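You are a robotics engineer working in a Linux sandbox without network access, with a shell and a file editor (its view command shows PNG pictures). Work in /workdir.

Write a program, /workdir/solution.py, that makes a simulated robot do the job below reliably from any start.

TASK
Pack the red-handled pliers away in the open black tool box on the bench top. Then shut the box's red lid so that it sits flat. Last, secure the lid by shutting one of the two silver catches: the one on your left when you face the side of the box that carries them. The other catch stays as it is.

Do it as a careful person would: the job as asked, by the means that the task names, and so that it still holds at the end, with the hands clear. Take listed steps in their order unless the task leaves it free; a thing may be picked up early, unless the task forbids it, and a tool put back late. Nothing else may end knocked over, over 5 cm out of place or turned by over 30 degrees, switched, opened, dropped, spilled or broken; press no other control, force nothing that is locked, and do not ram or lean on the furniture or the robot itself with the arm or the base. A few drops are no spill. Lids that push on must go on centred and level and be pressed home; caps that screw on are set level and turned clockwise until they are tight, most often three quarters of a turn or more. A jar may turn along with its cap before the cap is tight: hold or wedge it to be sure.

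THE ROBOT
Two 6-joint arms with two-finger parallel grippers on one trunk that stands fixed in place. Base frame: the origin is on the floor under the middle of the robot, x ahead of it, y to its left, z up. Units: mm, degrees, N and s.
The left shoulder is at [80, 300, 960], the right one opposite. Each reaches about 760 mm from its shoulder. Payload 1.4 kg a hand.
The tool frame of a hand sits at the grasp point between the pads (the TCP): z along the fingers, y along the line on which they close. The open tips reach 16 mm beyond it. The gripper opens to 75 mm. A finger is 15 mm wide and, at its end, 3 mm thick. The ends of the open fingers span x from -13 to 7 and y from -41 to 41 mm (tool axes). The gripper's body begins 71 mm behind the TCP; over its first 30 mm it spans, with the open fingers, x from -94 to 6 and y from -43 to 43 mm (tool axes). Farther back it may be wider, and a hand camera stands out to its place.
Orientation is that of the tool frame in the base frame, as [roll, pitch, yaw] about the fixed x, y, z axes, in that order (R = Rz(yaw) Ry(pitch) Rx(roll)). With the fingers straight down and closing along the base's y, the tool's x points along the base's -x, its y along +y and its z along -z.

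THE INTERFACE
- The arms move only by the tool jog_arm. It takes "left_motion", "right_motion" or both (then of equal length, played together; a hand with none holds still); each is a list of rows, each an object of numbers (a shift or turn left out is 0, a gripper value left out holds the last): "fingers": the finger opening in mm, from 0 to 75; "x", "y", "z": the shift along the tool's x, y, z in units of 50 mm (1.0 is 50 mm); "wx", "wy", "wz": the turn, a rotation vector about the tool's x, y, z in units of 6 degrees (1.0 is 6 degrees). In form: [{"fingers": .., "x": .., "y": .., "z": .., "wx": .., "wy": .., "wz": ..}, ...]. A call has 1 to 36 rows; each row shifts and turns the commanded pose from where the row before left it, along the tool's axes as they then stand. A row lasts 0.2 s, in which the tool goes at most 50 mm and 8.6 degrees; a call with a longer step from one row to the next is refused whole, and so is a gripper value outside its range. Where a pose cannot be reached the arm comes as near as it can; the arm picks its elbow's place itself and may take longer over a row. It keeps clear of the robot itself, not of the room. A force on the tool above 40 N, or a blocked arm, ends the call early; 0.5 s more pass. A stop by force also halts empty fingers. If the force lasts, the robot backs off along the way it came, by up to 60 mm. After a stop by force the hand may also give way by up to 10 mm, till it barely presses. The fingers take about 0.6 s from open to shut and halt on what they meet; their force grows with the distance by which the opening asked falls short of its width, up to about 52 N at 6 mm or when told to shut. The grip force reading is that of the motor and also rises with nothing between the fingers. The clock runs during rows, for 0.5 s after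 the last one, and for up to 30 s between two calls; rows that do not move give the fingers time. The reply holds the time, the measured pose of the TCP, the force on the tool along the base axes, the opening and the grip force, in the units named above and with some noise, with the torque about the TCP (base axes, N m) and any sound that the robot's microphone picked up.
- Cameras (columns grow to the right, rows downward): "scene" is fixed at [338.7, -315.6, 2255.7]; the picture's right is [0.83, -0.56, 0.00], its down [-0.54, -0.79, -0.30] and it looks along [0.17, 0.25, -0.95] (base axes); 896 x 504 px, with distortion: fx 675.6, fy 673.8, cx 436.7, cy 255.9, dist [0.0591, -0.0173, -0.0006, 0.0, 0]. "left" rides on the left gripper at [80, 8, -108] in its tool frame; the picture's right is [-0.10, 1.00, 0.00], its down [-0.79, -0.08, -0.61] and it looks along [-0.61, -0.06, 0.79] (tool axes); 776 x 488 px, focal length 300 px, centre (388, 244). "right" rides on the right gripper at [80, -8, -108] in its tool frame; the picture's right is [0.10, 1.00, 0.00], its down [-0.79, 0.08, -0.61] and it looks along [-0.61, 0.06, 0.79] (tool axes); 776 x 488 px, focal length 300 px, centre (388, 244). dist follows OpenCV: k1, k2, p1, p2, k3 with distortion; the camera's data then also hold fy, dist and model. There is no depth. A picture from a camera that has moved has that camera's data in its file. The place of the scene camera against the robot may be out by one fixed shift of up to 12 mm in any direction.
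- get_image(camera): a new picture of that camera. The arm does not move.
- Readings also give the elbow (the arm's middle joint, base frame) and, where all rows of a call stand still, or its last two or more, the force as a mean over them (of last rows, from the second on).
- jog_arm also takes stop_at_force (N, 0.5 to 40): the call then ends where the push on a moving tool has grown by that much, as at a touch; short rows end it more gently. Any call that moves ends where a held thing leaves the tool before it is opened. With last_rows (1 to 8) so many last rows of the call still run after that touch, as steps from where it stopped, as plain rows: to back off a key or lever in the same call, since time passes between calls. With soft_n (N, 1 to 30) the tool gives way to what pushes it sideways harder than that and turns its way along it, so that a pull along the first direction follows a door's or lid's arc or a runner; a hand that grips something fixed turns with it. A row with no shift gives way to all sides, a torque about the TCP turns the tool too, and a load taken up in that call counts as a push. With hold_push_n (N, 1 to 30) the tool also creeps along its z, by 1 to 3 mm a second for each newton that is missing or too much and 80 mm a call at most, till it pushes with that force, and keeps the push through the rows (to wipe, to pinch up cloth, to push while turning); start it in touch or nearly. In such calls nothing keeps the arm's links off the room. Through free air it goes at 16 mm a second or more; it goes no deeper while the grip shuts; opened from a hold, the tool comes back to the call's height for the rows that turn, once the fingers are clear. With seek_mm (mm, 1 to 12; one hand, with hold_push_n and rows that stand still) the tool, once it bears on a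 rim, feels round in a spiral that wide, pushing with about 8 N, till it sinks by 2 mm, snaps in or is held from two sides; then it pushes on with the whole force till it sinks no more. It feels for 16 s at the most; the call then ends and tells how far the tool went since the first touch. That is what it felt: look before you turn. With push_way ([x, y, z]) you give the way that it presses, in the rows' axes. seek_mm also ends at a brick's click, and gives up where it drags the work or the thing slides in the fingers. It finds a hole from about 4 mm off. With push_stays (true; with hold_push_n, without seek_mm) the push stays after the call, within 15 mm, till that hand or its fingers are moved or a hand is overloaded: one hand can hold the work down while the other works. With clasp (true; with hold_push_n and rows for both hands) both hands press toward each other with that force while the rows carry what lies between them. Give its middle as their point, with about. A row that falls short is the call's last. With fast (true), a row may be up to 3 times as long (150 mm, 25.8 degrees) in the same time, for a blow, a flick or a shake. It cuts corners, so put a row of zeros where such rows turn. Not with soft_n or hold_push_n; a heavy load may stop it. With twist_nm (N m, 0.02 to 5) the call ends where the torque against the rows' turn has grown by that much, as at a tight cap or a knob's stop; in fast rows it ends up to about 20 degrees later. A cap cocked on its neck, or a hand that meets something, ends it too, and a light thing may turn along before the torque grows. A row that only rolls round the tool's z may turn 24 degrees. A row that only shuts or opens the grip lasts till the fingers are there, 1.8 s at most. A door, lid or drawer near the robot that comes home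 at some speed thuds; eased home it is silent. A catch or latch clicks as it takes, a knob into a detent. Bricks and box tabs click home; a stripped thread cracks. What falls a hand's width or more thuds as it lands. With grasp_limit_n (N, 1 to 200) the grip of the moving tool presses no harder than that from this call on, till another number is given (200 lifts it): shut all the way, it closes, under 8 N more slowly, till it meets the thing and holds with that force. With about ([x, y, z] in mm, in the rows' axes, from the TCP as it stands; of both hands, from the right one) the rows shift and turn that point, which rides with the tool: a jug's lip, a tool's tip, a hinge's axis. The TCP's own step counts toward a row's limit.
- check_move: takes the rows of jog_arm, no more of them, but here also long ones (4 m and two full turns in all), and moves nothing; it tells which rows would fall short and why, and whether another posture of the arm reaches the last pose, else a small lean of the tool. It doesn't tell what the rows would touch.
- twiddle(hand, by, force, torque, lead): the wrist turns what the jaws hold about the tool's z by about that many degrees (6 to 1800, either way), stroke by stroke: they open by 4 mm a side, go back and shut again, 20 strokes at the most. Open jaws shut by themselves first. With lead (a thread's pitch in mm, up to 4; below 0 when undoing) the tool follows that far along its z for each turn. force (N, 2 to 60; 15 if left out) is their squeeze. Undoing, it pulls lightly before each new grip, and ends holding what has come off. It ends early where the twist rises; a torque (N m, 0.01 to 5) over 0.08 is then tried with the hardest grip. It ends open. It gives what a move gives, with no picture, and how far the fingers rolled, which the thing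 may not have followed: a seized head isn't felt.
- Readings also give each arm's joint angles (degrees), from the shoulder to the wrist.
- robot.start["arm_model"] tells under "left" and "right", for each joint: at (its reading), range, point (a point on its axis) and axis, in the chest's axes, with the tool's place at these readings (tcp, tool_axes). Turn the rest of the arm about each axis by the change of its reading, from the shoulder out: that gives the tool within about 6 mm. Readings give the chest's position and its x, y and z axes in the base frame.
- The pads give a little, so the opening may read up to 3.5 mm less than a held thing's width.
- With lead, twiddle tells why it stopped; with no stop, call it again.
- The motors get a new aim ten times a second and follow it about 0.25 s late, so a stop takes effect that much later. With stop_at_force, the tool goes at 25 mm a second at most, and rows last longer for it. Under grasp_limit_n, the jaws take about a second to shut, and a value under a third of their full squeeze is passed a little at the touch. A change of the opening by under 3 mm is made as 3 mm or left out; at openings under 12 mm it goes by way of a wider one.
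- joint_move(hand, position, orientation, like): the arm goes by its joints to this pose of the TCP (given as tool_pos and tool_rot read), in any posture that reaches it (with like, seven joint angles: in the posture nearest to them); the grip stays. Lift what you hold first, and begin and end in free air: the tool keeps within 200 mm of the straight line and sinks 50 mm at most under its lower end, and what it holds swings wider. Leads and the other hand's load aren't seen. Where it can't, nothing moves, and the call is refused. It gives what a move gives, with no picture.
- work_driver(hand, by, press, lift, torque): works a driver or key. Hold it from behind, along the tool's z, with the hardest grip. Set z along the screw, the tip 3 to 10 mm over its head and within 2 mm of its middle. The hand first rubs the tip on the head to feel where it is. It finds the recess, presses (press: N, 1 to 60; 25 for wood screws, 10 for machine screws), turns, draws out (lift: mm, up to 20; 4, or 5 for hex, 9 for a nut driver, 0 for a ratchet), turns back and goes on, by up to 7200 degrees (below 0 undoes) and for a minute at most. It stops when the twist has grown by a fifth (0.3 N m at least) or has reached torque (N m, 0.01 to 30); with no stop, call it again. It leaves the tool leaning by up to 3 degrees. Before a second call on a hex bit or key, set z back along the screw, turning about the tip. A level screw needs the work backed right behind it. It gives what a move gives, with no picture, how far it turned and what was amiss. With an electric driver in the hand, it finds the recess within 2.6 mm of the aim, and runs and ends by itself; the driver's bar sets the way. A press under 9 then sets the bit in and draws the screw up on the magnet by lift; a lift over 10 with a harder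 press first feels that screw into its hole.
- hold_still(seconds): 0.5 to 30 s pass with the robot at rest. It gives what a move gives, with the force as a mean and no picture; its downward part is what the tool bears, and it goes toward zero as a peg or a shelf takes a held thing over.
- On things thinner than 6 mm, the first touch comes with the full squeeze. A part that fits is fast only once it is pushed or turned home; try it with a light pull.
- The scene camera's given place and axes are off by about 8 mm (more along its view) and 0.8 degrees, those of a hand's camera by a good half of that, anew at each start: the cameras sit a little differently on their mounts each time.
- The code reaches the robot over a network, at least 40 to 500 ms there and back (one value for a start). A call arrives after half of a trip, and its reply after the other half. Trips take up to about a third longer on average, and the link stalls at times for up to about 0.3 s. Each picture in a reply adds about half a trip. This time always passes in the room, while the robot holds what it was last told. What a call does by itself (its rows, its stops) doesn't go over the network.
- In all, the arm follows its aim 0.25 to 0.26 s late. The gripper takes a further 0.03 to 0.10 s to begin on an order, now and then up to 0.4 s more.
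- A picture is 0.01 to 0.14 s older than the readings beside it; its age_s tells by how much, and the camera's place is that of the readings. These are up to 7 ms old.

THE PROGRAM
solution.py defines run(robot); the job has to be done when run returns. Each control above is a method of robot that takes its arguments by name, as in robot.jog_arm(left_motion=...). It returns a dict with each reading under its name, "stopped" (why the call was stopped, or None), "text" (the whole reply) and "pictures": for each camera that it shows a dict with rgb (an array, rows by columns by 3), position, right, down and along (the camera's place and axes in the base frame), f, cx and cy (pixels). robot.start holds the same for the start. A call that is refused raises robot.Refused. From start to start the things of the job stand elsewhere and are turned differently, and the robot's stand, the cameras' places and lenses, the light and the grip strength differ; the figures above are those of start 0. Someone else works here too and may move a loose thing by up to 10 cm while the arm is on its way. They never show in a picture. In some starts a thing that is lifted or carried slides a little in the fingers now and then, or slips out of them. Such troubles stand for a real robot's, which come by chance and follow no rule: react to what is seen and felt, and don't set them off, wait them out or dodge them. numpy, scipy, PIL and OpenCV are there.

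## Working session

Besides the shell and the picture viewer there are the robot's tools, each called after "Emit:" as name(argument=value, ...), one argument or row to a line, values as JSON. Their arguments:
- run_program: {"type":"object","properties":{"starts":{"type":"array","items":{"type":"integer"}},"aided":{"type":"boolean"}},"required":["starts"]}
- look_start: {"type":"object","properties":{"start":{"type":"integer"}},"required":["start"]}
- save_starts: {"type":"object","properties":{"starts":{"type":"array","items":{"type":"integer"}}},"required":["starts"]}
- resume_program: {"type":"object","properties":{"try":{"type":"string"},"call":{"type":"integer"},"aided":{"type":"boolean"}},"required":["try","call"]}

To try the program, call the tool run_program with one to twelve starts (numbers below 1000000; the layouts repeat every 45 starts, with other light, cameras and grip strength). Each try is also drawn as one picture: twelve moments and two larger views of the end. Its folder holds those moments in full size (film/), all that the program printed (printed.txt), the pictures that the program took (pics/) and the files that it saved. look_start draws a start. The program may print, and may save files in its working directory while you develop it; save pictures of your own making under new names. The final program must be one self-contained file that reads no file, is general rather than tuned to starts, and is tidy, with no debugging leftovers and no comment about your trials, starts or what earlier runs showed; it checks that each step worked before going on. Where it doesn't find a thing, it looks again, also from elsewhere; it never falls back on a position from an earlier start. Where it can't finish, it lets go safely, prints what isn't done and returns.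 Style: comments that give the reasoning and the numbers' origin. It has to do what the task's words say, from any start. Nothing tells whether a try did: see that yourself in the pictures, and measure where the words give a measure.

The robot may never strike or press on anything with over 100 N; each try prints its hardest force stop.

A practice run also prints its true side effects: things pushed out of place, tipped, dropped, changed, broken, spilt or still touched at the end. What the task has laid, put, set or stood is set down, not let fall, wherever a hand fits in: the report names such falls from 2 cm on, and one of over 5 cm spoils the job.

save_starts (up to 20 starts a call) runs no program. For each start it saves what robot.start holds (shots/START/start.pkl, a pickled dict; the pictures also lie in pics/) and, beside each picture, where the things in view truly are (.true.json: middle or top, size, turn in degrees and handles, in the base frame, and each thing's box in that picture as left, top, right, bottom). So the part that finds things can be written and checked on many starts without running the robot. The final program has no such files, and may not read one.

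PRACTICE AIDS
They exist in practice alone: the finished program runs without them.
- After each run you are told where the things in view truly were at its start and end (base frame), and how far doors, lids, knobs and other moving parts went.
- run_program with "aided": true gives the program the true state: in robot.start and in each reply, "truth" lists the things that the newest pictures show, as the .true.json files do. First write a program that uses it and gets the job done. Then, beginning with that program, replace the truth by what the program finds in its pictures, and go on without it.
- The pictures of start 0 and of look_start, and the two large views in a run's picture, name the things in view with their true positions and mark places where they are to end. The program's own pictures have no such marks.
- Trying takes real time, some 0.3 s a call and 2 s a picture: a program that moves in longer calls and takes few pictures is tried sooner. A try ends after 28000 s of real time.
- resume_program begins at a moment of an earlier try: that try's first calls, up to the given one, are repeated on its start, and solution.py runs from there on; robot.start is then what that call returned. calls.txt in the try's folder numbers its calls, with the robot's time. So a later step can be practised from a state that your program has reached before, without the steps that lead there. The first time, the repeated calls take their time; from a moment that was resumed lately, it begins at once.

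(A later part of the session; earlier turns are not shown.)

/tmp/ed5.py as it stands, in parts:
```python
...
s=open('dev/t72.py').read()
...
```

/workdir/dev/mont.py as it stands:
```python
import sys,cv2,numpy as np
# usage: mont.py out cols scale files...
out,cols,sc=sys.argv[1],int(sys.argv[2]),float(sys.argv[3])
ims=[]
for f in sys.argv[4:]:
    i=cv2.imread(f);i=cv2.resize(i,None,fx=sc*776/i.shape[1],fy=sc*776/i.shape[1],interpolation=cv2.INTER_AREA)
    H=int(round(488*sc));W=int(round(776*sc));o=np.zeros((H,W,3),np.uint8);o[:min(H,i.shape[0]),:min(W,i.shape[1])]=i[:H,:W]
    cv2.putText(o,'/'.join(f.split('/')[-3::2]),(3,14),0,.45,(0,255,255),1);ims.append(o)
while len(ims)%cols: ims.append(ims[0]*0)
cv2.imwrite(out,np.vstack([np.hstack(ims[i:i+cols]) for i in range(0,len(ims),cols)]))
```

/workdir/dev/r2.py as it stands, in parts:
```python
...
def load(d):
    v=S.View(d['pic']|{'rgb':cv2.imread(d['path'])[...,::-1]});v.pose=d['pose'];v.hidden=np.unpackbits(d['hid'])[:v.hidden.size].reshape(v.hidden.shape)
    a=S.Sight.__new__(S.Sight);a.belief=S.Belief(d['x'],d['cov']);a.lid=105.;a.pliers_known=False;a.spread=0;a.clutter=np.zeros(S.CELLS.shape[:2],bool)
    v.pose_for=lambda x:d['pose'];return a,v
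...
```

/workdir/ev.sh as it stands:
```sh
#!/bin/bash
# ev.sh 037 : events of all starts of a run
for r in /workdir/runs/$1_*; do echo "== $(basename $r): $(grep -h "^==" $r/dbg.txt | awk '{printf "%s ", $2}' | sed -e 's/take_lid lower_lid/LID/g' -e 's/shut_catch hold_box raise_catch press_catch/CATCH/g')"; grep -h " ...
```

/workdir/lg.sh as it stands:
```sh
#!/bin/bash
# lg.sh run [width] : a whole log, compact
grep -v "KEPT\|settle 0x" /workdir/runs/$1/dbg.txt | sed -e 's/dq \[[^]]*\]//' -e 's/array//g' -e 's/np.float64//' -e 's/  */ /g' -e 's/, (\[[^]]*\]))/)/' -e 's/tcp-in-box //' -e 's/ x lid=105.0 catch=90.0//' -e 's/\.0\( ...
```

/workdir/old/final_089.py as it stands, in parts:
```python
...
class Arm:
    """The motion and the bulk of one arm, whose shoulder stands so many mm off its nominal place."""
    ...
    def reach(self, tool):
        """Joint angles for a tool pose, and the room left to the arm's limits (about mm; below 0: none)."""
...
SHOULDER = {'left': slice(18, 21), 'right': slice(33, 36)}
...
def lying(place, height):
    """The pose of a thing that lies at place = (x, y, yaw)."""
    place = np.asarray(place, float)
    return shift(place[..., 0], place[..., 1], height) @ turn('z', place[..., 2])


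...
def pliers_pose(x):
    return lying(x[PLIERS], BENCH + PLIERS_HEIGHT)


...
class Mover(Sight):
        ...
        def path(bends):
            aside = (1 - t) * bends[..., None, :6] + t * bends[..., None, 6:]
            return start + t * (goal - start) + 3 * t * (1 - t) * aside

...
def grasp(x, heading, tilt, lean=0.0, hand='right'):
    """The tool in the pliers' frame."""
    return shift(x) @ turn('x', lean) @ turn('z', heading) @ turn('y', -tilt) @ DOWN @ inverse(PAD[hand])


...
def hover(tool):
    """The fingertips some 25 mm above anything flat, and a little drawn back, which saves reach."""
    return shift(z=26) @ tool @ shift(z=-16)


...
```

```bash
cd /workdir; grep -n "#4[5-9] \|#5[0-7] " runs/093_start3022/dbg.txt | cut -c1-260; ls runs/093_start3022 | head -80 | tr '\n' ' '; cat > /tmp/q.py <<'E'
import pickle,numpy as np,sys
sys.path.insert(0,'/workdir')
import importlib.util
sp=importlib.util.spec_from_file_location('s','/workdir/old/final_089.py');s=importlib.util.module_from_spec(sp);sp.loader.exec_module(s)
np.set_printoptions(precision=1,suppress=True,linewidth=200)
d,x,c,e=pickle.load(open('/workdir/runs/093_start3022/state_45.pkl','rb'))
print(d['reading'])
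arm=s.Arm('right',x[s.SHOULDER['right']])
for P in (s.pliers_pose(x), s.lying((771.8,-346,-158.1),868)):
  T=P@s.grasp(49,180,43,10)
  for t in (T,s.hover(T)): print(arm.reach(t), s.Arm('right',(-0.5,-4.6,1.4)).reach(t))
E
python3 /tmp/q.py
```

```text
55: #45 look right False (0, 0, array([0., 0., 0., 0., 0., 0., 0.])) tries 1 box [729.8  68.5  -8.9] tcp-in-box moved [0. 0. 0.] [ 0.3 -0.1 -0.1 -2.2  1.   0.3] [ 3.1 -3.1  0.7]
56: #45 pliers True (75, 89) tries 1 [ 758.5 -342.2 -157.6] 0 [([753.0, -327.0, 868.0], -158.0)]
58:== pick_up #45 [ 49. 180.  43.  10.]
59:   #46 grip right (np.float64(50.0),) {} -> 49.8 0.1
60:   #47 t=124 r to [ 695.  -365.1  910.7] err [-0.7 -0.8 -0.3] dq [-0.1  0.3 -0.7  0.6  0.1  0.1] F [-13.9, 2.5, -1.5] w 49.8 
61: #48 look right True (31, 32, array([ 0.2, -0.5, -0.9,  0.1, -0. ,  0. ,  0. ])) tries 1 box [728.4  64.9  -9.2] tcp-in-box moved [-0.5  1.7  1.7] [ 0.1 -0.1 -0.1 -2.   0.8  0.5] [-0.5 -4.6  1.4]
62: #48 pliers True (73, 92) tries 17 [ 771.8 -346.  -158.1] 1 [([753.0, -327.0, 868.0], -158.0)]
63:   #49 t=129 r to [ 705.8 -368.2  910. ] err [-0.2  0.5  3.4] dq [ 0.  -0.3 -0.1  0.2  0.   0.1] F [1.2, -0.5, 0.7] w 49.8 
64:   #51 settle 2x err [-16.1   1.3 -48. ]
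65:   #52 fix_aim right True
66:   #53 t=136 r to [ 705.8 -368.2  910. ] err [ 7.3  0.5 29.4] dq [ 0.1 -4.2  3.9 -3.7 -0.   0. ] F [-5.2, 1.8, 2.0] w 49.8 
67:   #53 settle 0x err [ 5.1  0.8 28.7]
68:   #54 fix_aim right True
70:   #55 t=138 r to [ 709.2 -367.5  923. ] err [1.2 0.1 1.7] dq [ 0.  -0.1  0.  -0.3  0.  -0. ] F [1.6, -0.5, -0.1] w 49.8 
71:   #56 t=141 r to [ 674.1 -374.2  958. ] err [ -2.5   0.5 -14.3] dq [ 0.  -0.   2.7 -1.6  0.2  0.2] F [-6.4, 0.9, -4.6] w 49.8 
72:   #57 t=145 r to [ 270. -340. 1010.] err [-1.6 -1.2 -0. ] dq [-0.5 -0.3  0.3  0.1 -0.2 -0.4] F [1.9, 0.8, 2.4] w 49.8 
calls.txt dbg.txt film film.png pics printed.txt solution.py state_101.pkl state_123.pkl state_24.pkl state_35.pkl state_45.pkl state_60.pkl state_74.pkl state_83.pkl v001_scene.jpg v004_scene.jpg v008_left.jpg v010_left.jpg v012_left.jpg v016_right.jpg v018_right.jpg v020_right.jpg v022_pliers.jpg v022_scene.jpg v024_pliers.jpg v024_right.jpg v033_snap_scene.jpg v035_pliers.jpg v035_right.jpg v043_snap_scene.jpg v045_pliers.jpg v045_right.jpg v048_pliers.jpg v048_right.jpg v058_scene.jpg v060_pliers.jpg v060_right.jpg v072_snap_scene.jpg v074_pliers.jpg v074_right.jpg v077_pliers.jpg v077_right.jpg v083_snap_scene.jpg v087_swing.jpg v088_load.jpg v089_snap_scene.jpg v091_load.jpg v092_snap_scene.jpg v101_snap_scene.jpg v103_swing.jpg v104_left.jpg v105_scene.jpg v118_snap_scene.jpg v120_left.jpg v122_left.jpg v123_lid.jpg v126_left.jpg v132_snap_scene.jpg v142_snap_scene.jpg v144_left.jpg v145_lid.jpg v148_left.jpg v151_snap_scene.jpg v154_right.jpg v158_snap_scene.jpg v163_snap_scene.jpg v164_snap_scene.jpg {'stopped': None, 'text': "clock: 116.2\nleft_tool_pos: [254.6, 341.8, 1009.0]\nleft_tool_rot: [178.8, 10.4, -174.0]\nleft_wrist_force: [0.1, 0.1, 0.5]\nleft_moment: [-0.01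, 0.0, -0.06]\nleft_width: 75.0\nleft_grip_force: 0.0\nleft_joint angles: [-10.8, -15.5, 0.0, 110.4, 74.7, 90.3, -4.7]\nleft_elbow: [9.9, 290.2, 1214.0]\nright_tool_pos: [645.5, -334.3, 967.8]\nright_tool_rot: [-143.2, -15.3, -104.6]\nright_wrist_force: [-2.0, -1.3, 0.6]\nright_moment: [0.04, -0.01, 0.05]\nright_width: 0.0\nright_grip_force: 37.5\nright_joint angles: [7.4, 50.1, 0.0, 49.6, 48.7, 114.9, -80.3]\nright_elbow: [280.9, -271.0, 1129.1]\nright joints allow a turn about the tool's z of: [40.0, -30.0]\nchest position: [-0.1, -0.1, 960.3]\nchest axes: [[1.0, 0.0, 0.0], [0.0, 1.0, 0.0], [0.0, 0.0, 1.0]]", 'clock': 116.2, 'left_tool_pos': [254.6, 341.8, 1009.0], 'left_tool_rot': [178.8, 10.4, -174.0], 'left_wrist_force': [0.1, 0.1, 0.5], 'left_moment': [-0.01, 0.0, -0.06], 'left_width': 75.0, 'left_grip_force': 0.0, 'left_joint angles': [-10.8, -15.5, 0.0, 110.4, 74.7, 90.3, -4.7], 'left_elbow': [9.9, 290.2, 1214.0], 'right_tool_pos': [645.5, -334.3, 967.8], 'right_tool_rot': [-143.2, -15.3, -104.6], 'right_wrist_force': [-2.0, -1.3, 0.6], 'right_moment': [0.04, -0.01, 0.05], 'right_width': 0.0, 'right_grip_force': 37.5, 'right_joint angles': [7.4, 50.1, 0.0, 49.6, 48.7, 114.9, -80.3], 'right_elbow': [280.9, -271.0, 1129.1], "right joints allow a turn about the tool's z of": [40.0, -30.0], 'chest position': [-0.1, -0.1, 960.3], 'chest axes': [[1.0, 0.0, 0.0], [0.0, 1.0, 0.0], [0.0, 0.0, 1.0]], 'truth': [{'name': 'pliers', 'centre': [753.0, -327.0, 868.0], 'size': [173.0, 40.0, 16.0], 'yaw': -158.0, 'tilt': 1, 'foot_top_z': [858.0, 877.0], 'handles': [[793.0, -319.0, 867.0]]}, {'name': 'tool box', 'top': [717.0, 66.0, 863.0], 'size': [380.0, 188.0], 'yaw': -9.0}, {'name': 'tool box lid', 'centre': [746.0, 239.0, 1078.0], 'handles': [[753.0, 283.0, 1062.0], [745.0, 235.0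, 1193.0]], 'moves': 'turns', 'axis': [-0.99, 0.16, 0.0], 'pivot': [734.0, 170.0, 983.0], 'now': 105.0, 'shut_open': [0.0, 105.0]}, {'name': 'tool box left catch', 'centre': [583.0, -57.0, 939.0], 'handles': [[579.0, -83.0, 936.0]], 'moves': 'turns', 'axis': [0.99, -0.16, 0.0], 'pivot': [589.0, -22.0, 951.0], 'now': 90.0, 'shut_open': [0.0, 90.0]}, {'name': 'oily hose clamp', 'centre': [630.0, -526.0, 866.0], 'size': [85.0, 88.0, 12.0], 'yaw': 0.0, 'tilt': 0, 'foot_top_z': [860.0, 872.0]}, {'name': 'tool box right catch', 'centre': [804.0, -93.0, 939.0], 'handles': [[800.0, -119.0, 936.0]], 'moves': 'turns', 'axis': [0.99, -0.16, 0.0], 'pivot': [810.0, -59.0, 951.0], 'now': 90.0, 'shut_open': [0.0, 90.0]}, {'name': 'oily hose clamp', 'centre': [630.0, -656.0, 866.0], 'size': [85.0, 88.0, 12.0], 'yaw': 0.0, 'tilt': 0, 'foot_top_z': [860.0, 872.0]}, {'name': 'rubber mallet', 'centre': [600.0, 400.0, 889.0], 'size': [319.0, 101.0, 58.0], 'yaw': -80.0, 'tilt': 0, 'foot_top_z': [860.0, 918.0], 'handles': [[582.0, 499.0, 875.0]]}, {'name': 'tool box', 'centre': [717.0, 66.0, 921.0], 'size': [400.0, 208.0, 123.0], 'yaw': -9.0, 'tilt': 0, 'foot_top_z': [860.0, 983.0]}]}
(array([ -6.6,  66.9,  33.9,  36.8,  77.4, -28. ]), np.float64(21.85291692317378)) (array([ -6.6,  67. ,  33.9,  36.7,  77.4, -28. ]), np.float64(21.637382682670477))
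(array([ -6.9,  62.4,  34. ,  41.2,  77.1, -28.2]), np.float64(22.059996921356742)) (array([ -6.9,  62.5,  34. ,  41.1,  77.1, -28.2]), np.float64(22.20039877370027))
(array([ -6.7,  77.1,  13.8,  46.7,  77.6, -27.7]), np.float64(-29.690037981786645)) (array([ -6.7,  77.2,  13.8,  46.6,  77.6, -27.7]), np.float64(-29.933748210857175))
(array([ -7. ,  72.8,  13.8,  51.1,  77.4, -28. ]), np.float64(-28.314746130739877)) (array([ -7.1,  72.9,  13.8,  50.9,  77.3, -28. ]), np.float64(-28.211133867066565))
```

Emit:
run_program(
  starts=[3022],
)

```text
start 3022: the program ran to its end; ended at 422 s after 157 calls; force stops 0; side effects: none; picture: runs/094_start3022/film.png
truly, at the start (base frame, mm): pliers middle [759.0, -294.0, 868.0], turned 150.0 degrees; tool box top [717.0, 66.0, 863.0], turned -9.0 degrees; tool box lid middle [746.0, 239.0, 1078.0], turned to 105.0 degrees (shut 0.0, open 105.0); tool box left catch middle [583.0, -57.0, 939.0], turned to 90.0 degrees (shut 0.0, open 90.0); rubber mallet middle [600.0, 400.0, 889.0], turned -80.0 degrees; oily hose clamp middle [630.0, -526.0, 866.0], turned 0.0 degrees; tool box middle [717.0, 66.0, 921.0], turned -9.0 degrees; oily hose clamp middle [630.0, -656.0, 866.0], turned 0.0 degrees
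truly, at the end (base frame, mm): tool box lid middle [719.0, 63.0, 1026.0], turned to -0.0 degrees (shut 0.0, open 105.0); tool box left catch middle [589.0, -33.0, 986.0], turned to 0.0 degrees (shut 0.0, open 90.0); rubber mallet middle [600.0, 400.0, 889.0], turned -80.0 degrees; oily hose clamp middle [630.0, -526.0, 866.0], turned 0.0 degrees
truly, parts that move: tool box lid turns from 0 (shut) to 105 (open) degrees: 105 at the start, -0 to 105 on the way, -0 at the end; tool box left catch turns from 0 (shut) to 90 (open) degrees: 90 at the start, -0 to 90 on the way, 0 at the end; tool box right catch turns from 0 (shut) to 90 (open) degrees: 90 at the start, 90 to 90 on the way, 90 at the end; ultrasonic bath timer knob turns from 0 (shut) to 270 (open) degrees: 0 at the start, 0 to 0 on the way, 0 at the end
```

```bash
cd /workdir; ./ev.sh 094; ./lg.sh 094_start3022 190 | sed -n '/== pick_up/,/== lay_down/p' | head -70; cat runs/089_start3022/printed.txt; sed -n 1,60p runs/089_start3022/calls.txt | tr '\n' ';'
```

```text
== 094_start3022: nudge nudge pick_up hand_over pick_up nudge pick_up hand_over lay_down LID CATCH 
   #52 ['right']  stopped in row 6 (right hand): the held thing left the tool []
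   #149 ['right']  stopped in row 1 (left hand): the held thing left the tool []
 #86 see_load False 13 90 [13] moved [-0. -0. -0.  0. -0.  0.] pliers at [ 588.  -181.9 1099. ]
== pick_up #42 [ 49. 180. 43. 0.]
 #43 grip right ((50.00720205779998),) {} -> 49.8 0.1
 #44 t=127 r to [ 698.4 -305.8 910.9] err [-1.3 -2.1 4.4] F [-0.4, -0.9, 1.5] w 49.8 
 #45 look right True (58, 60) tries 1 box [730.8 67.6 -9. ] moved [-0.3 2.8 -0.9] [ 0.5 -0.2 -0.2 -1.9 0.8 0.4] [ 6.6 -1.6 0.6]
 #45 pliers True (73, 92) tries 9 [ 766.2 -297.7 -175.3] 0 []
 #46 t=130 r to [ 698.9 -303.2 910.9] err [ 0.7 -0.9 1.8] F [-1.9, 0, 0.8] w 49.8 
 #47 t=133 r to [ 709.8 -302.3 873.2] err [ 2.5 -0.4 7.4] F [-2, -0.7, 0.8] w 49.8 
 #48 t=135 r to [ 712.3 -302.7 880.7] err [-1. -0.1 -3.8] F [-6.7, 0.1, -0.1] w 49.8 ('push', [0, 0, -2])
 #49 grip right (0,) {} -> 23.5 54.3
 #50 t=139 r to [ 698.9 -303.2 910.9] err [-3.4 -0. -9.3] F [4.6, 0.8, -2.6] w 23.5 
 plan_landing right -6.7 points 1 steep 14 tilt [58, 58]
== hand_over #50 180 
 #51 grip left (75,) {} -> 75 0.0
 #52 ['right'] STOP/TEXT stopped in row 6 (right hand): the held thing left the tool []
 #52 t=145 r to [ 558.5 -154.7 1090.3] err [ 144.2 -54. -125.3] F [1.2, 0.3, 0] w 0 
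 #53 fix_aim right True
 #54 t=150 r to [ 558.5 -154.7 1090.3] err [ 0.1 -0.6 -1.9] F [2.1, 0.6, 0] w 0 
 #55 t=154 r to [ 684.6 -347.3 964.2] err [-1.4 0.5 2.2] F [0.7, -0.6, 1.3] w 0 
 #56 look right False (0, 0) tries 1 box [730.8 67.7 -9. ] moved [0. 0. 0.] [ 0.5 -0.2 -0.2 -1.9 0.8 0.5] [ 6.4 -1.7 0.5]
 #56 pliers True (71, 92) tries 9 [ 743.1 -242.2 -176.4] 0 []
== pick_up #56 [ 49. 180. 43. 0.]
 #57 grip right ((50),) {} -> 50.4 0.1
 #58 t=163 r to [ 675.7 -246.5 910.9] err [ 0.4 1. -0.3] F [-8.3, -1, 0.5] w 50.4 
 #59 look right True (55, 61) tries 1 box [730.1 67.2 -9. ] moved [0.2 1.3 0.1] [ 0.5 -0.2 -0.2 -1.8 0.7 0.6] [ 6.1 -1.1 0.7]
 #59 pliers True (80, 92) tries 9 [ 685.2 -224. 247.5] 27 []
 #60 t=170 r to [ 619.4 -279.8 1001.6] err [-1.1 0.3 -0.1] F [3.9, -1.8, 1.1] w 50.4 
 #61 look right False (0, 0) tries 1 box [729.8 67.1 -9. ] moved [0. 0. 0.] [ 0.5 -0.2 -0.2 -1.8 0.8 0.5] [ 5.8 -1.2 1.2]
 #61 pliers True (85, 91) tries 1 [ 681. -224.8 247.1] 26 []
== nudge #61 [ 1 36 1 0 40] [ 0. 40. 0.]
 #62 grip right (0,) {} -> 0 37.5
 #63 t=180 r to [ 679. -271.5 911.7] err [ 0.2 -0.3 0.3] F [7.9, -0.2, 1.6] w 0 
 #64 t=183 r to [ 689.3 -270.8 873.4] err [0.7 0.4 4.3] F [-4.7, -1.5, 1] w 0 
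 #65 t=184 r to [ 690. -270.4 877.7] err [-0.4 -0.1 -0.4] F [-6.3, -2, 2.1] w 0 ('push', [0, 0, -2])
 #66 t=188 r to [ 643. -251.9 877.2] err [ 6. -5.7 -0.5] F [7.1, -1.9, 1.9] w 0 ('push', [-2, 1, -2])
 #67 t=190 r to [ 649. -257.6 876.8] err [ 0.7 -0.9 0.8] F [-1.2, -0.8, -1] w 0 
 #68 t=192 r to [ 639. -258.9 915.6] err [ 0.1 -0.1 -5.5] F [7.4, -0.1, -0.5] w 0 
 #69 t=198 r to [ 559.2 -170.6 1004.9] err [-1. 1.4 0.3] F [-5.6, -3.5, -3.2] w 0 
 #70 look right True (52, 58) tries 1 box [730. 67.3 -9.1] moved [ 0.3 -2.5 1. ] [ 0.5 -0.2 -0.1 -2.1 0.9 0.8] [ 5.7 -2.8 1.4]
 #70 pliers True (79, 92) tries 1 [ 674.5 -223.2 -148.7] 21 []
== pick_up #70 [ 49. 180. 38. 0.]
 #71 grip right ((51.096061802223964),) {} -> 50.7 0.1
 #72 t=206 r to [ 618.1 -257.4 912.5] err [0. 1.3 0.7] F [0.8, 0.3, 1.6] w 50.7 
 #73 look right True (59, 60) tries 1 box [729. 68.1 -9.1] moved [-2.1 0.9 -0.6] [ 0.6 -0.2 -0.1 -2.1 1. 0.7] [ 2.8 -1.7 1.1]
 #73 pliers True (56, 79) tries 17 [ 673.3 -224.6 -148.9] 20 []
 #74 t=211 r to [ 616.8 -258.7 912.5] err [-1.7 1.3 -1.3] F [-5.7, 0.7, -1] w 50.7 
 #75 t=214 r to [ 625.3 -253.6 873.9] err [-0. -0. 3.6] F [-2, -0.8, 2.5] w 50.7 
 #76 t=215 r to [ 625.3 -253.6 877.5] err [-0.4 -0.1 -0.5] F [1, -1.7, 4.8] w 50.7 ('push', [0, 0, -2])
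 #77 grip right (0,) {} -> 24.1 53.9
 #78 t=220 r to [ 616.8 -258.7 912.5] err [-3.6 1.3 -8.3] F [1.6, 0.7, -3.6] w 24.1 
 plan_landing right -8.8 points 1 steep 3 tilt [62, 62]
== hand_over #78 180 
 #79 grip left (75,) {} -> 75 0.0
 #80 t=227 r to [ 538.4 -198.3 1101.4] err [ 1.9 -0. -6.2] F [4.8, -0.3, -1.2] w 23.8 
 #81 fix_aim left True
 #82 t=234 l to [ 575.9 -101.9 1126. ] err [ 1. -0.7 7.8] F [0.6, 0, 1.3] w 75 
 #83 see_swing right False best 39 73 as is 43 73 moved [ 0. 0. 0. -0. -0. 0.]
 #84 see_load False 46 92 [29, 46, 47] moved [ 6.6 -3.6 -7.7 0.5 -0.5 -1.8] pliers at [ 588.2 -181.8 1099.1]
 #85 t=242 l to [ 572. -131.4 1091.9] err [-0. 1.7 2.9] F [1.8, 0.8, 2.4] w 75 
 #86 see_load False 13 90 [13] moved [-0. -0. -0. 0. -0. 0.] pliers at [ 588. -181.9 1099. ]
 #87 t=245 l to [ 595.5 -157. 1095.7] err [-0.7 0.3 3.1] F [-5.5, 4.8, -1] w 75 
 #88 settle 1x err [ 0.8 -1.2 -1. ]
 #89 t=249 l to [ 619.1 -182.4 1099.6] err [1.3 0.1 0.5] F [-7.8, 5.6, -0.2] w 75 
 #90 grip left (0,) {} -> 49 54.0
 #91 t=253 l to [ 620.7 -182.6 1100. ] err [0.3 0.4 2.8] F [-2.6, 2.3, -1.3] w 49 
 #92 t=255 r to [ 538.8 -198.5 1095.2] err [ 0.1 -0.4 -0.4] F [1.9, 0.4, -0.5] w 23.8 
 #93 grip right (75,) {} -> 74.5 0.0
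 #94 t=260 r to [ 502.9 -247.2 1098.8] err [ 1.3 0.6 -2.9] F [4.7, 0, -0.9] w 74.5 
 #95 t=265 r to [ 270. -340. 1010.] err [-1. 1.8 -1.4] F [0.1, -1, -1.9] w 74.5 
 plan_landing left 22 points 1 steep 9 tilt [51, 51]
== lay_down #95 left 
Not done: packing the pliers, shutting the lid, shutting the left catch; the left arm was stopped on its way.
1 0.1 s get_image;2 4.2 s jog_arm;3 6.3 s jog_arm;4 6.6 s get_image;5 9.1 s jog_arm;6 11.1 s jog_arm;7 14.3 s jog_arm;8 14.5 s get_image;9 17.5 s jog_arm;10 17.8 s get_image;11 24.7 s jog_arm;12 24.9 s get_image;13 31.6 s jog_arm;14 33.5 s jog_arm;15 36.8 s jog_arm;16 37.0 s get_image;17 43.2 s jog_arm;18 43.4 s get_image;19 47.3 s jog_arm;20 47.6 s get_image;21 58.9 s jog_arm;22 59.1 s get_image;23 66.0 s jog_arm;24 66.2 s get_image;25 70.1 s jog_arm;26 73.8 s jog_arm;27 76.1 s jog_arm;28 78.1 s jog_arm;29 81.2 s jog_arm;30 83.8 s jog_arm;31 85.9 s jog_arm;32 90.2 s jog_arm;33 90.4 s get_image;34 93.0 s jog_arm;35 98.4 s jog_arm;36 98.7 s get_image;37 103.4 s jog_arm;38 105.3 s jog_arm;39 107.5 s jog_arm;40 109.4 s jog_arm;41 111.2 s jog_arm;42 113.7 s jog_arm;43 115.5 s jog_arm;44 117.0 s jog_arm;45 119.9 s jog_arm;46 122.8 s jog_arm;47 127.6 s jog_arm;48 133.8 s jog_arm;49 134.1 s get_image;50 141.3 s jog_arm;51 144.7 s jog_arm;52 146.9 s jog_arm;53 152.6 s jog_arm;54 152.8 s get_image;55 154.6 s get_image;56 157.4 s jog_arm;57 157.6 s get_image;58 159.5 s get_image;59 162.2 s jog_arm;60 162.4 s get_image;
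```

```bash
cd /workdir; a=runs/089_start3022/pics; b=runs/094_start3022; python3 dev/mont.py pics/q1.png 3 0.8 $b/v083_swing.jpg $b/v084_load.jpg $b/v086_load.jpg $a/072_right.png $a/073_left.png $a/076_left.png $a/079_right.png $a/080_left.png $a/087_left.png; cp old/final_089.py solution.py
```

```text
(no output)
```

View /workdir/pics/q1.png

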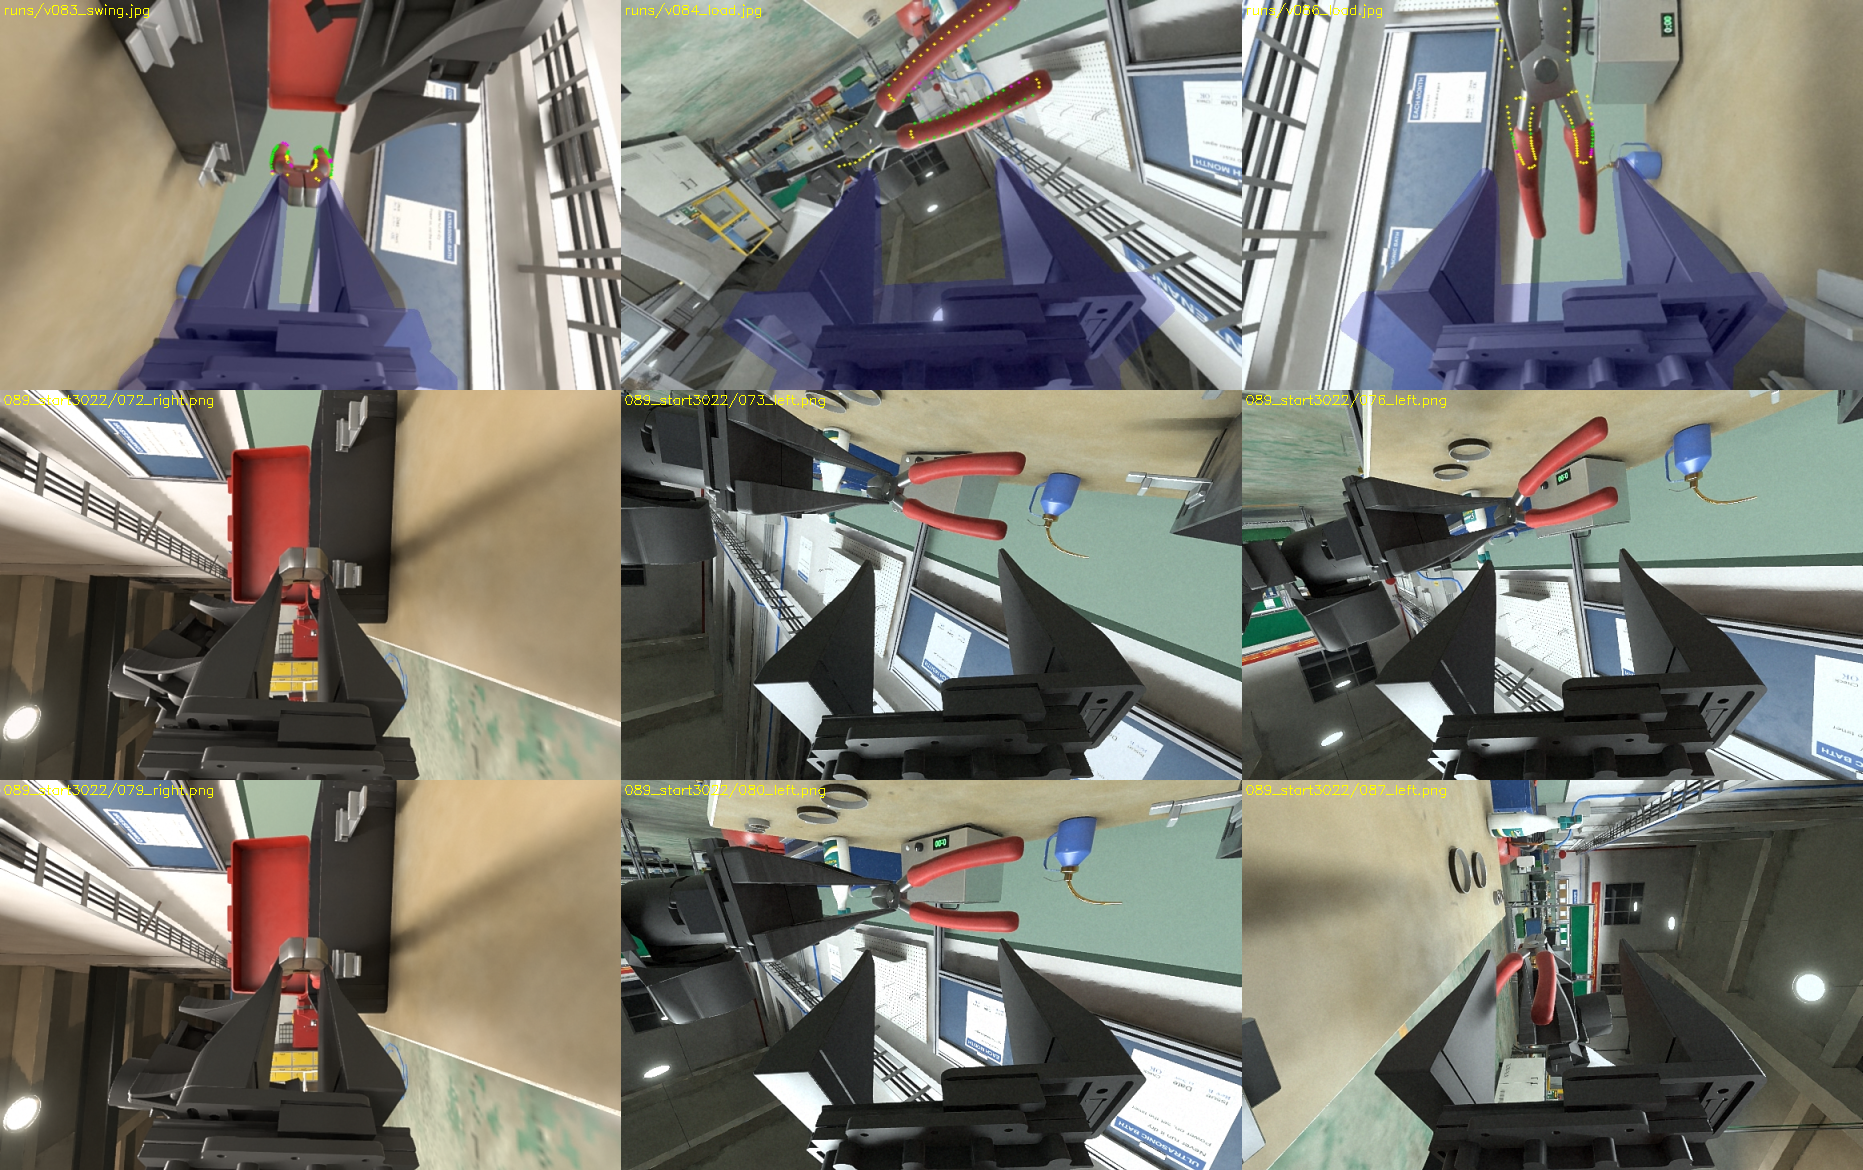

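```bash
cd /workdir; sed -n 1,175p src/2_vision.py; cat runs/089_start3022/pics/073_left.json; ls runs/094_start3022/pics runs/094_start3022/*.pkl | tr '\n' ' '
```

```text
# ---------------------------------------------------------------- pictures

DARK, RED, GREY = 0, 1, 2


def given_pose(picture):
    pose = shift(*picture['position'])
    axes = np.column_stack([picture['right'], picture['down'], picture['along']])
    pose[:3, :3] = Rotation.from_matrix(axes).as_matrix()
    return pose


class View:
    """A picture, with maps of its darkness, redness and greyness and of where the robot hides things."""

    def __init__(self, picture):
        self.given = given_pose(picture)
        self.pose = self.given
        self.focal = np.array([picture['f'], picture.get('fy', picture['f'])], float)
        self.centre = np.array([picture['cx'], picture['cy']], float)
        self.distortion = np.array(picture.get('dist', np.zeros(5)), float)
        self.rgb = cv2.GaussianBlur(np.asarray(picture['rgb'], np.float32), (0, 0), 0.7)
        red, green, blue = np.moveaxis(self.rgb, -1, 0)
        # The maps are ratios, so the exposure drops out. The wooden bench stays under
        # a redness of about 0.12; the lid and the handles lie near 0.4.
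        redness = np.clip(((red - green) / (red + green + 15) - 0.12) / 0.3, 0, 1)
        self.maps = np.stack([-np.log(red + 15), redness, 2 * (blue - red) / (blue + red + 15)])
        self.hidden = np.zeros(red.shape, np.uint8)

    def pixels(self, points):
        """Pixels of points that are given in the camera's frame."""
        k1, k2, p1, p2, k3 = self.distortion
        x, y = np.moveaxis(np.clip(points[..., :2] / np.maximum(points[..., 2:], 5), -3, 3), -1, 0)
        r2 = np.minimum(x * x + y * y, 2)
        gain = 1 + k1 * r2 + k2 * r2 ** 2 + k3 * r2 ** 3
        bent = [x * gain + 2 * p1 * x * y + p2 * (r2 + 2 * x * x), y * gain + 2 * p2 * x * y + p1 * (r2 + 2 * y * y)]
        return np.stack(bent, -1) * self.focal + self.centre

    def project(self, points):
        return self.pixels(carry(inverse(self.pose), points))

    def on_level(self, pixels, height):
        """Where the rays of these pixels meet a level plane."""
        matrix = np.array([[self.focal[0], 0, self.centre[0]], [0, self.focal[1], self.centre[1]], [0, 0, 1]])
        flat = cv2.undistortPoints(np.asarray(pixels, float).reshape(-1, 1, 2), matrix, self.distortion)[:, 0]
        rays = np.c_[flat, np.ones(len(flat))] @ self.pose[:3, :3].T
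        return self.pose[:3, 3] + rays * (height - self.pose[2, 3]) / np.minimum(rays[:, 2:], -1e-3)

    def hide(self, points, margin):
        """Mark the convex hull of these points, and so many pixels round it, as hidden."""
        local = carry(inverse(self.pose), points)
        local = local[local[:, 2] > 15]
        if len(local) > 2:
            hull = cv2.convexHull(self.pixels(local).astype(np.int32))
            cv2.fillConvexPoly(self.hidden, hull, 1)
            cv2.polylines(self.hidden, [hull], True, 1, 2 * margin)

    def hide_balls(self, centres, radii, margin):
        spokes = np.vstack([np.eye(3), -np.eye(3), 0.58 * corners((-1, -1, -1), (1, 1, 1))])
        self.hide((centres[:, None] + radii[:, None, None] * spokes).reshape(-1, 3), margin)

    def shows(self, pixels):
        rows, columns = self.hidden.shape
        inside = ((pixels > 3) & (pixels < (columns - 4, rows - 4))).all(-1)
        column, row = np.moveaxis(np.where(inside[..., None], pixels, 0).astype(int), -1, 0)
        return inside & (self.hidden[row, column] == 0)


def corners(low, high):
    return np.array([(x, y, z) for x in (low[0], high[0]) for y in (low[1], high[1]) for z in (low[2], high[2])], float)


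def sample(maps, kind, pixels):
    where = [np.broadcast_to(kind, pixels.shape[:-1]), pixels[..., 1], pixels[..., 0]]
    return ndimage.map_coordinates(maps, where, order=1, mode='nearest')


def behind(eye, points, frame, low, high):
    """Which points a block hides from the eye."""
    eye, points = carry(inverse(frame), eye[None]), carry(inverse(frame), points)
    ray = points - eye + 1e-9
    a, b = (np.array(low) - eye) / ray, (np.array(high) - eye) / ray
    return np.maximum(np.minimum(a, b).max(-1), 0) < np.minimum(np.maximum(a, b).min(-1), 1)


def shell_edges(bottom, top, wider=0.0):
    """Points on the edges of the box's rounded 400 x 208 shell: (place, direction, two face normals)."""
    radius, up = 14, np.array([0, 0, 1.0])
    angles = np.radians(np.concatenate([90 * k + np.linspace(0, 90, 5) for k in range(4)]))
    ring = np.repeat([(1, 1, 0), (-1, 1, 0), (-1, -1, 0), (1, -1, 0)], 5, 0) * (199 - radius, 103.5 + wider - radius, 0)
    ring = ring + radius * np.c_[np.cos(angles), np.sin(angles), 0 * angles] + (0, wider, 0)
    sides = unit(np.cross(np.roll(ring, -1, 0) - ring, up))
    edges = []
    for i, (a, b) in enumerate(zip(ring, np.roll(ring, -1, 0))):
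        for start, end, face in ((a + bottom * up, b + bottom * up, -up), (a + top * up, b + top * up, up),
                                 (a + bottom * up, a + top * up, sides[i - 1])):
            count = int(round(length(end - start) / 10))
            edges += [(start + (end - start) * (k + 0.5) / count, unit(end - start), sides[i], face)
                      for k in range(count)]
    return np.array(edges)


BODY_EDGES, LID_EDGES = shell_edges(1.3, RIM - 0.8), shell_edges(RIM, LID_TOP - 0.3, 1.2)
# The keepers and a lip break the lid's free edge, so that stretch is left out.
LID_EDGES = LID_EDGES[(np.abs(LID_EDGES[:, 0] - (0, -104, RIM)) > (140, 2, 2)).any(1)]


def box_outline(eye, lid_angle):
    """The outlines of the dark body and the red lid, as seen from a point of the box's frame.

    An outline is (points, unit vectors that lead out of it, the map in which it shows)."""
    body = (np.eye(4), (-198, -102, 2), (198, 102, RIM - 2))
    lid = (lid_frame(lid_angle), (-198, -102, RIM + 2), (198, 102, LID_TOP - 2))
    parts = []
    for edges, frame, screen, kind in ((BODY_EDGES, body[0], lid, DARK), (LID_EDGES, lid[0], body, RED)):
        points = carry(frame, edges[:, 0])
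        along, face_a, face_b = np.moveaxis(edges[:, 1:] @ frame[:3, :3].T, 1, 0)
        sight = eye - points
        keep = ((face_a * sight).sum(1) * (face_b * sight).sum(1) < 0) & ~behind(eye, points, *screen)
        keep &= length(points[:, 1:] - HINGE) > 14      # there the two parts run into each other
        if kind == DARK:        # against the lid the body is no darker in every light
            keep &= ~behind(eye, eye + 3 * (points - eye), *screen)
        out = unit(np.cross(along, sight))
        out *= np.sign((out * (face_a + face_b)).sum(1))[:, None]
        parts.append((points[keep], out[keep], np.full(keep.sum(), kind)))
    return [np.concatenate(column) for column in zip(*parts)]


def pliers_outline(eye):
    """The outline of the pliers' two red handles and grey head, as seen from a point of their frame."""
    x = np.linspace(-80, 10, 16)
    y, radius = np.interp(x, [-80, -45, -10, 10], [20.3, 20.7, 18.3, 14.7]), np.interp(x, [-80, 0, 10], [6.3, 7, 7.7])
    points, outs = [], []
    for side in (-1, 1):
        axis = np.c_[x, side * y, 0 * x]
        sight = unit(eye - axis)
        across = unit(np.cross(np.gradient(axis, axis=0), sight))
        lengthwise = np.cross(sight, across)
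        for k, out in [(slice(None), across), (slice(None), -across),
                       ([0] * 3, unit(-lengthwise[0] + np.outer([-0.5, 0, 0.5], across[0]))),
                       ([-1] * 3, 0.7 * unit(lengthwise[-1] + np.outer([-0.5, 0, 0.5], across[-1])))]:
            points.append(axis[k] + out * radius[k, None])
            outs.append(unit(out))
    kinds = np.r_[np.full(sum(map(len, points)), RED), np.full(16, GREY)]
    x = np.linspace(50, 82, 8)
    for side in (-1, 1):                # the jaws' flanks mirror the bench, so only their face shows grey
        points.append(np.c_[x, side * np.interp(x, [68, 86], [12, 6]), np.full(8, 5.5 * np.sign(eye[2]))])
        outs.append(np.tile((0, side, 0), (8, 1)))
    return np.vstack(points), np.vstack(outs), kinds


def fingers_outline(opening):
    """The outline of the fingers as their own camera sees it, in the tool's frame."""
    profile = np.array([(-46.2, 0, -45), (-15.6, 0, 3.7), (-3.9, 0, 16), (6, 0, 16),
                        (6, 3, 16), (6, 7.2, -9.9), (6.3, 21.6, -45)])
    pieces = [(a + (b - a) * (k + 0.5) / count, b - a)
              for a, b, count in zip(profile, profile[1:], (10, 4, 3, 3, 8, 8)) for k in range(count)]

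    def outline(eye):
        points, outs = [], []
        for side in (-1, 1):
            place, along = np.moveaxis((np.array(pieces) + [(0, opening / 2, 0), (0, 0, 0)]) * (1, side, 1), 1, 0)
            points.append(place)
            outs.append(side * unit(np.cross(eye - place, along)))
        return np.vstack(points), np.vstack(outs), np.full(2 * len(pieces), DARK)

    return outline


class Match:
    """An outline fitted to a picture.

    place(d) gives the thing's pose in the camera's frame for so many parameters d, each
{"position": [401.4, -65.2, 1047.6], "right": [0.6875, 0.6959, -0.2072], "down": [-0.0722, 0.3496, 0.9341], "along": [0.7226, -0.6273, 0.2906], "f": 300.3, "cx": 388.0, "cy": 244.0, "age_s": 0.036}runs/094_start3022/state_116.pkl runs/094_start3022/state_24.pkl runs/094_start3022/state_33.pkl runs/094_start3022/state_42.pkl runs/094_start3022/state_50.pkl runs/094_start3022/state_56.pkl runs/094_start3022/state_61.pkl runs/094_start3022/state_70.pkl runs/094_start3022/state_78.pkl runs/094_start3022/state_95.pkl  runs/094_start3022/pics: 000_left.json 000_left.png 000_right.json 000_right.png 000_scene.json 000_scene.png 001_scene.json 001_scene.png 005_scene.json 005_scene.png 010_left.json 010_left.png 012_left.json 012_left.png 015_left.json 015_left.png 021_right.json 021_right.png 024_right.json 024_right.png 026_right.json 026_right.png 029_scene.json 029_scene.png 032_right.json 032_right.png 044_right.json 044_right.png 056_right.json 056_right.png 060_right.json 060_right.png 074_right.json 074_right.png 078_right.json 078_right.png 080_right.json 080_right.png 092_right.json 092_right.png 095_right.json 095_right.png 107_right.json 107_right.png 108_left.json 108_left.png 111_left.json 111_left.png 124_left.json 124_left.png 125_left.json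 125_left.png 142_left.json 142_left.png 145_left.json 145_left.png 146_left.json 146_left.png 149_left.json 149_left.png 163_left.json 163_left.png 164_left.json 164_left.png 167_left.json 167_left.png 173_right.json 173_right.png 
```

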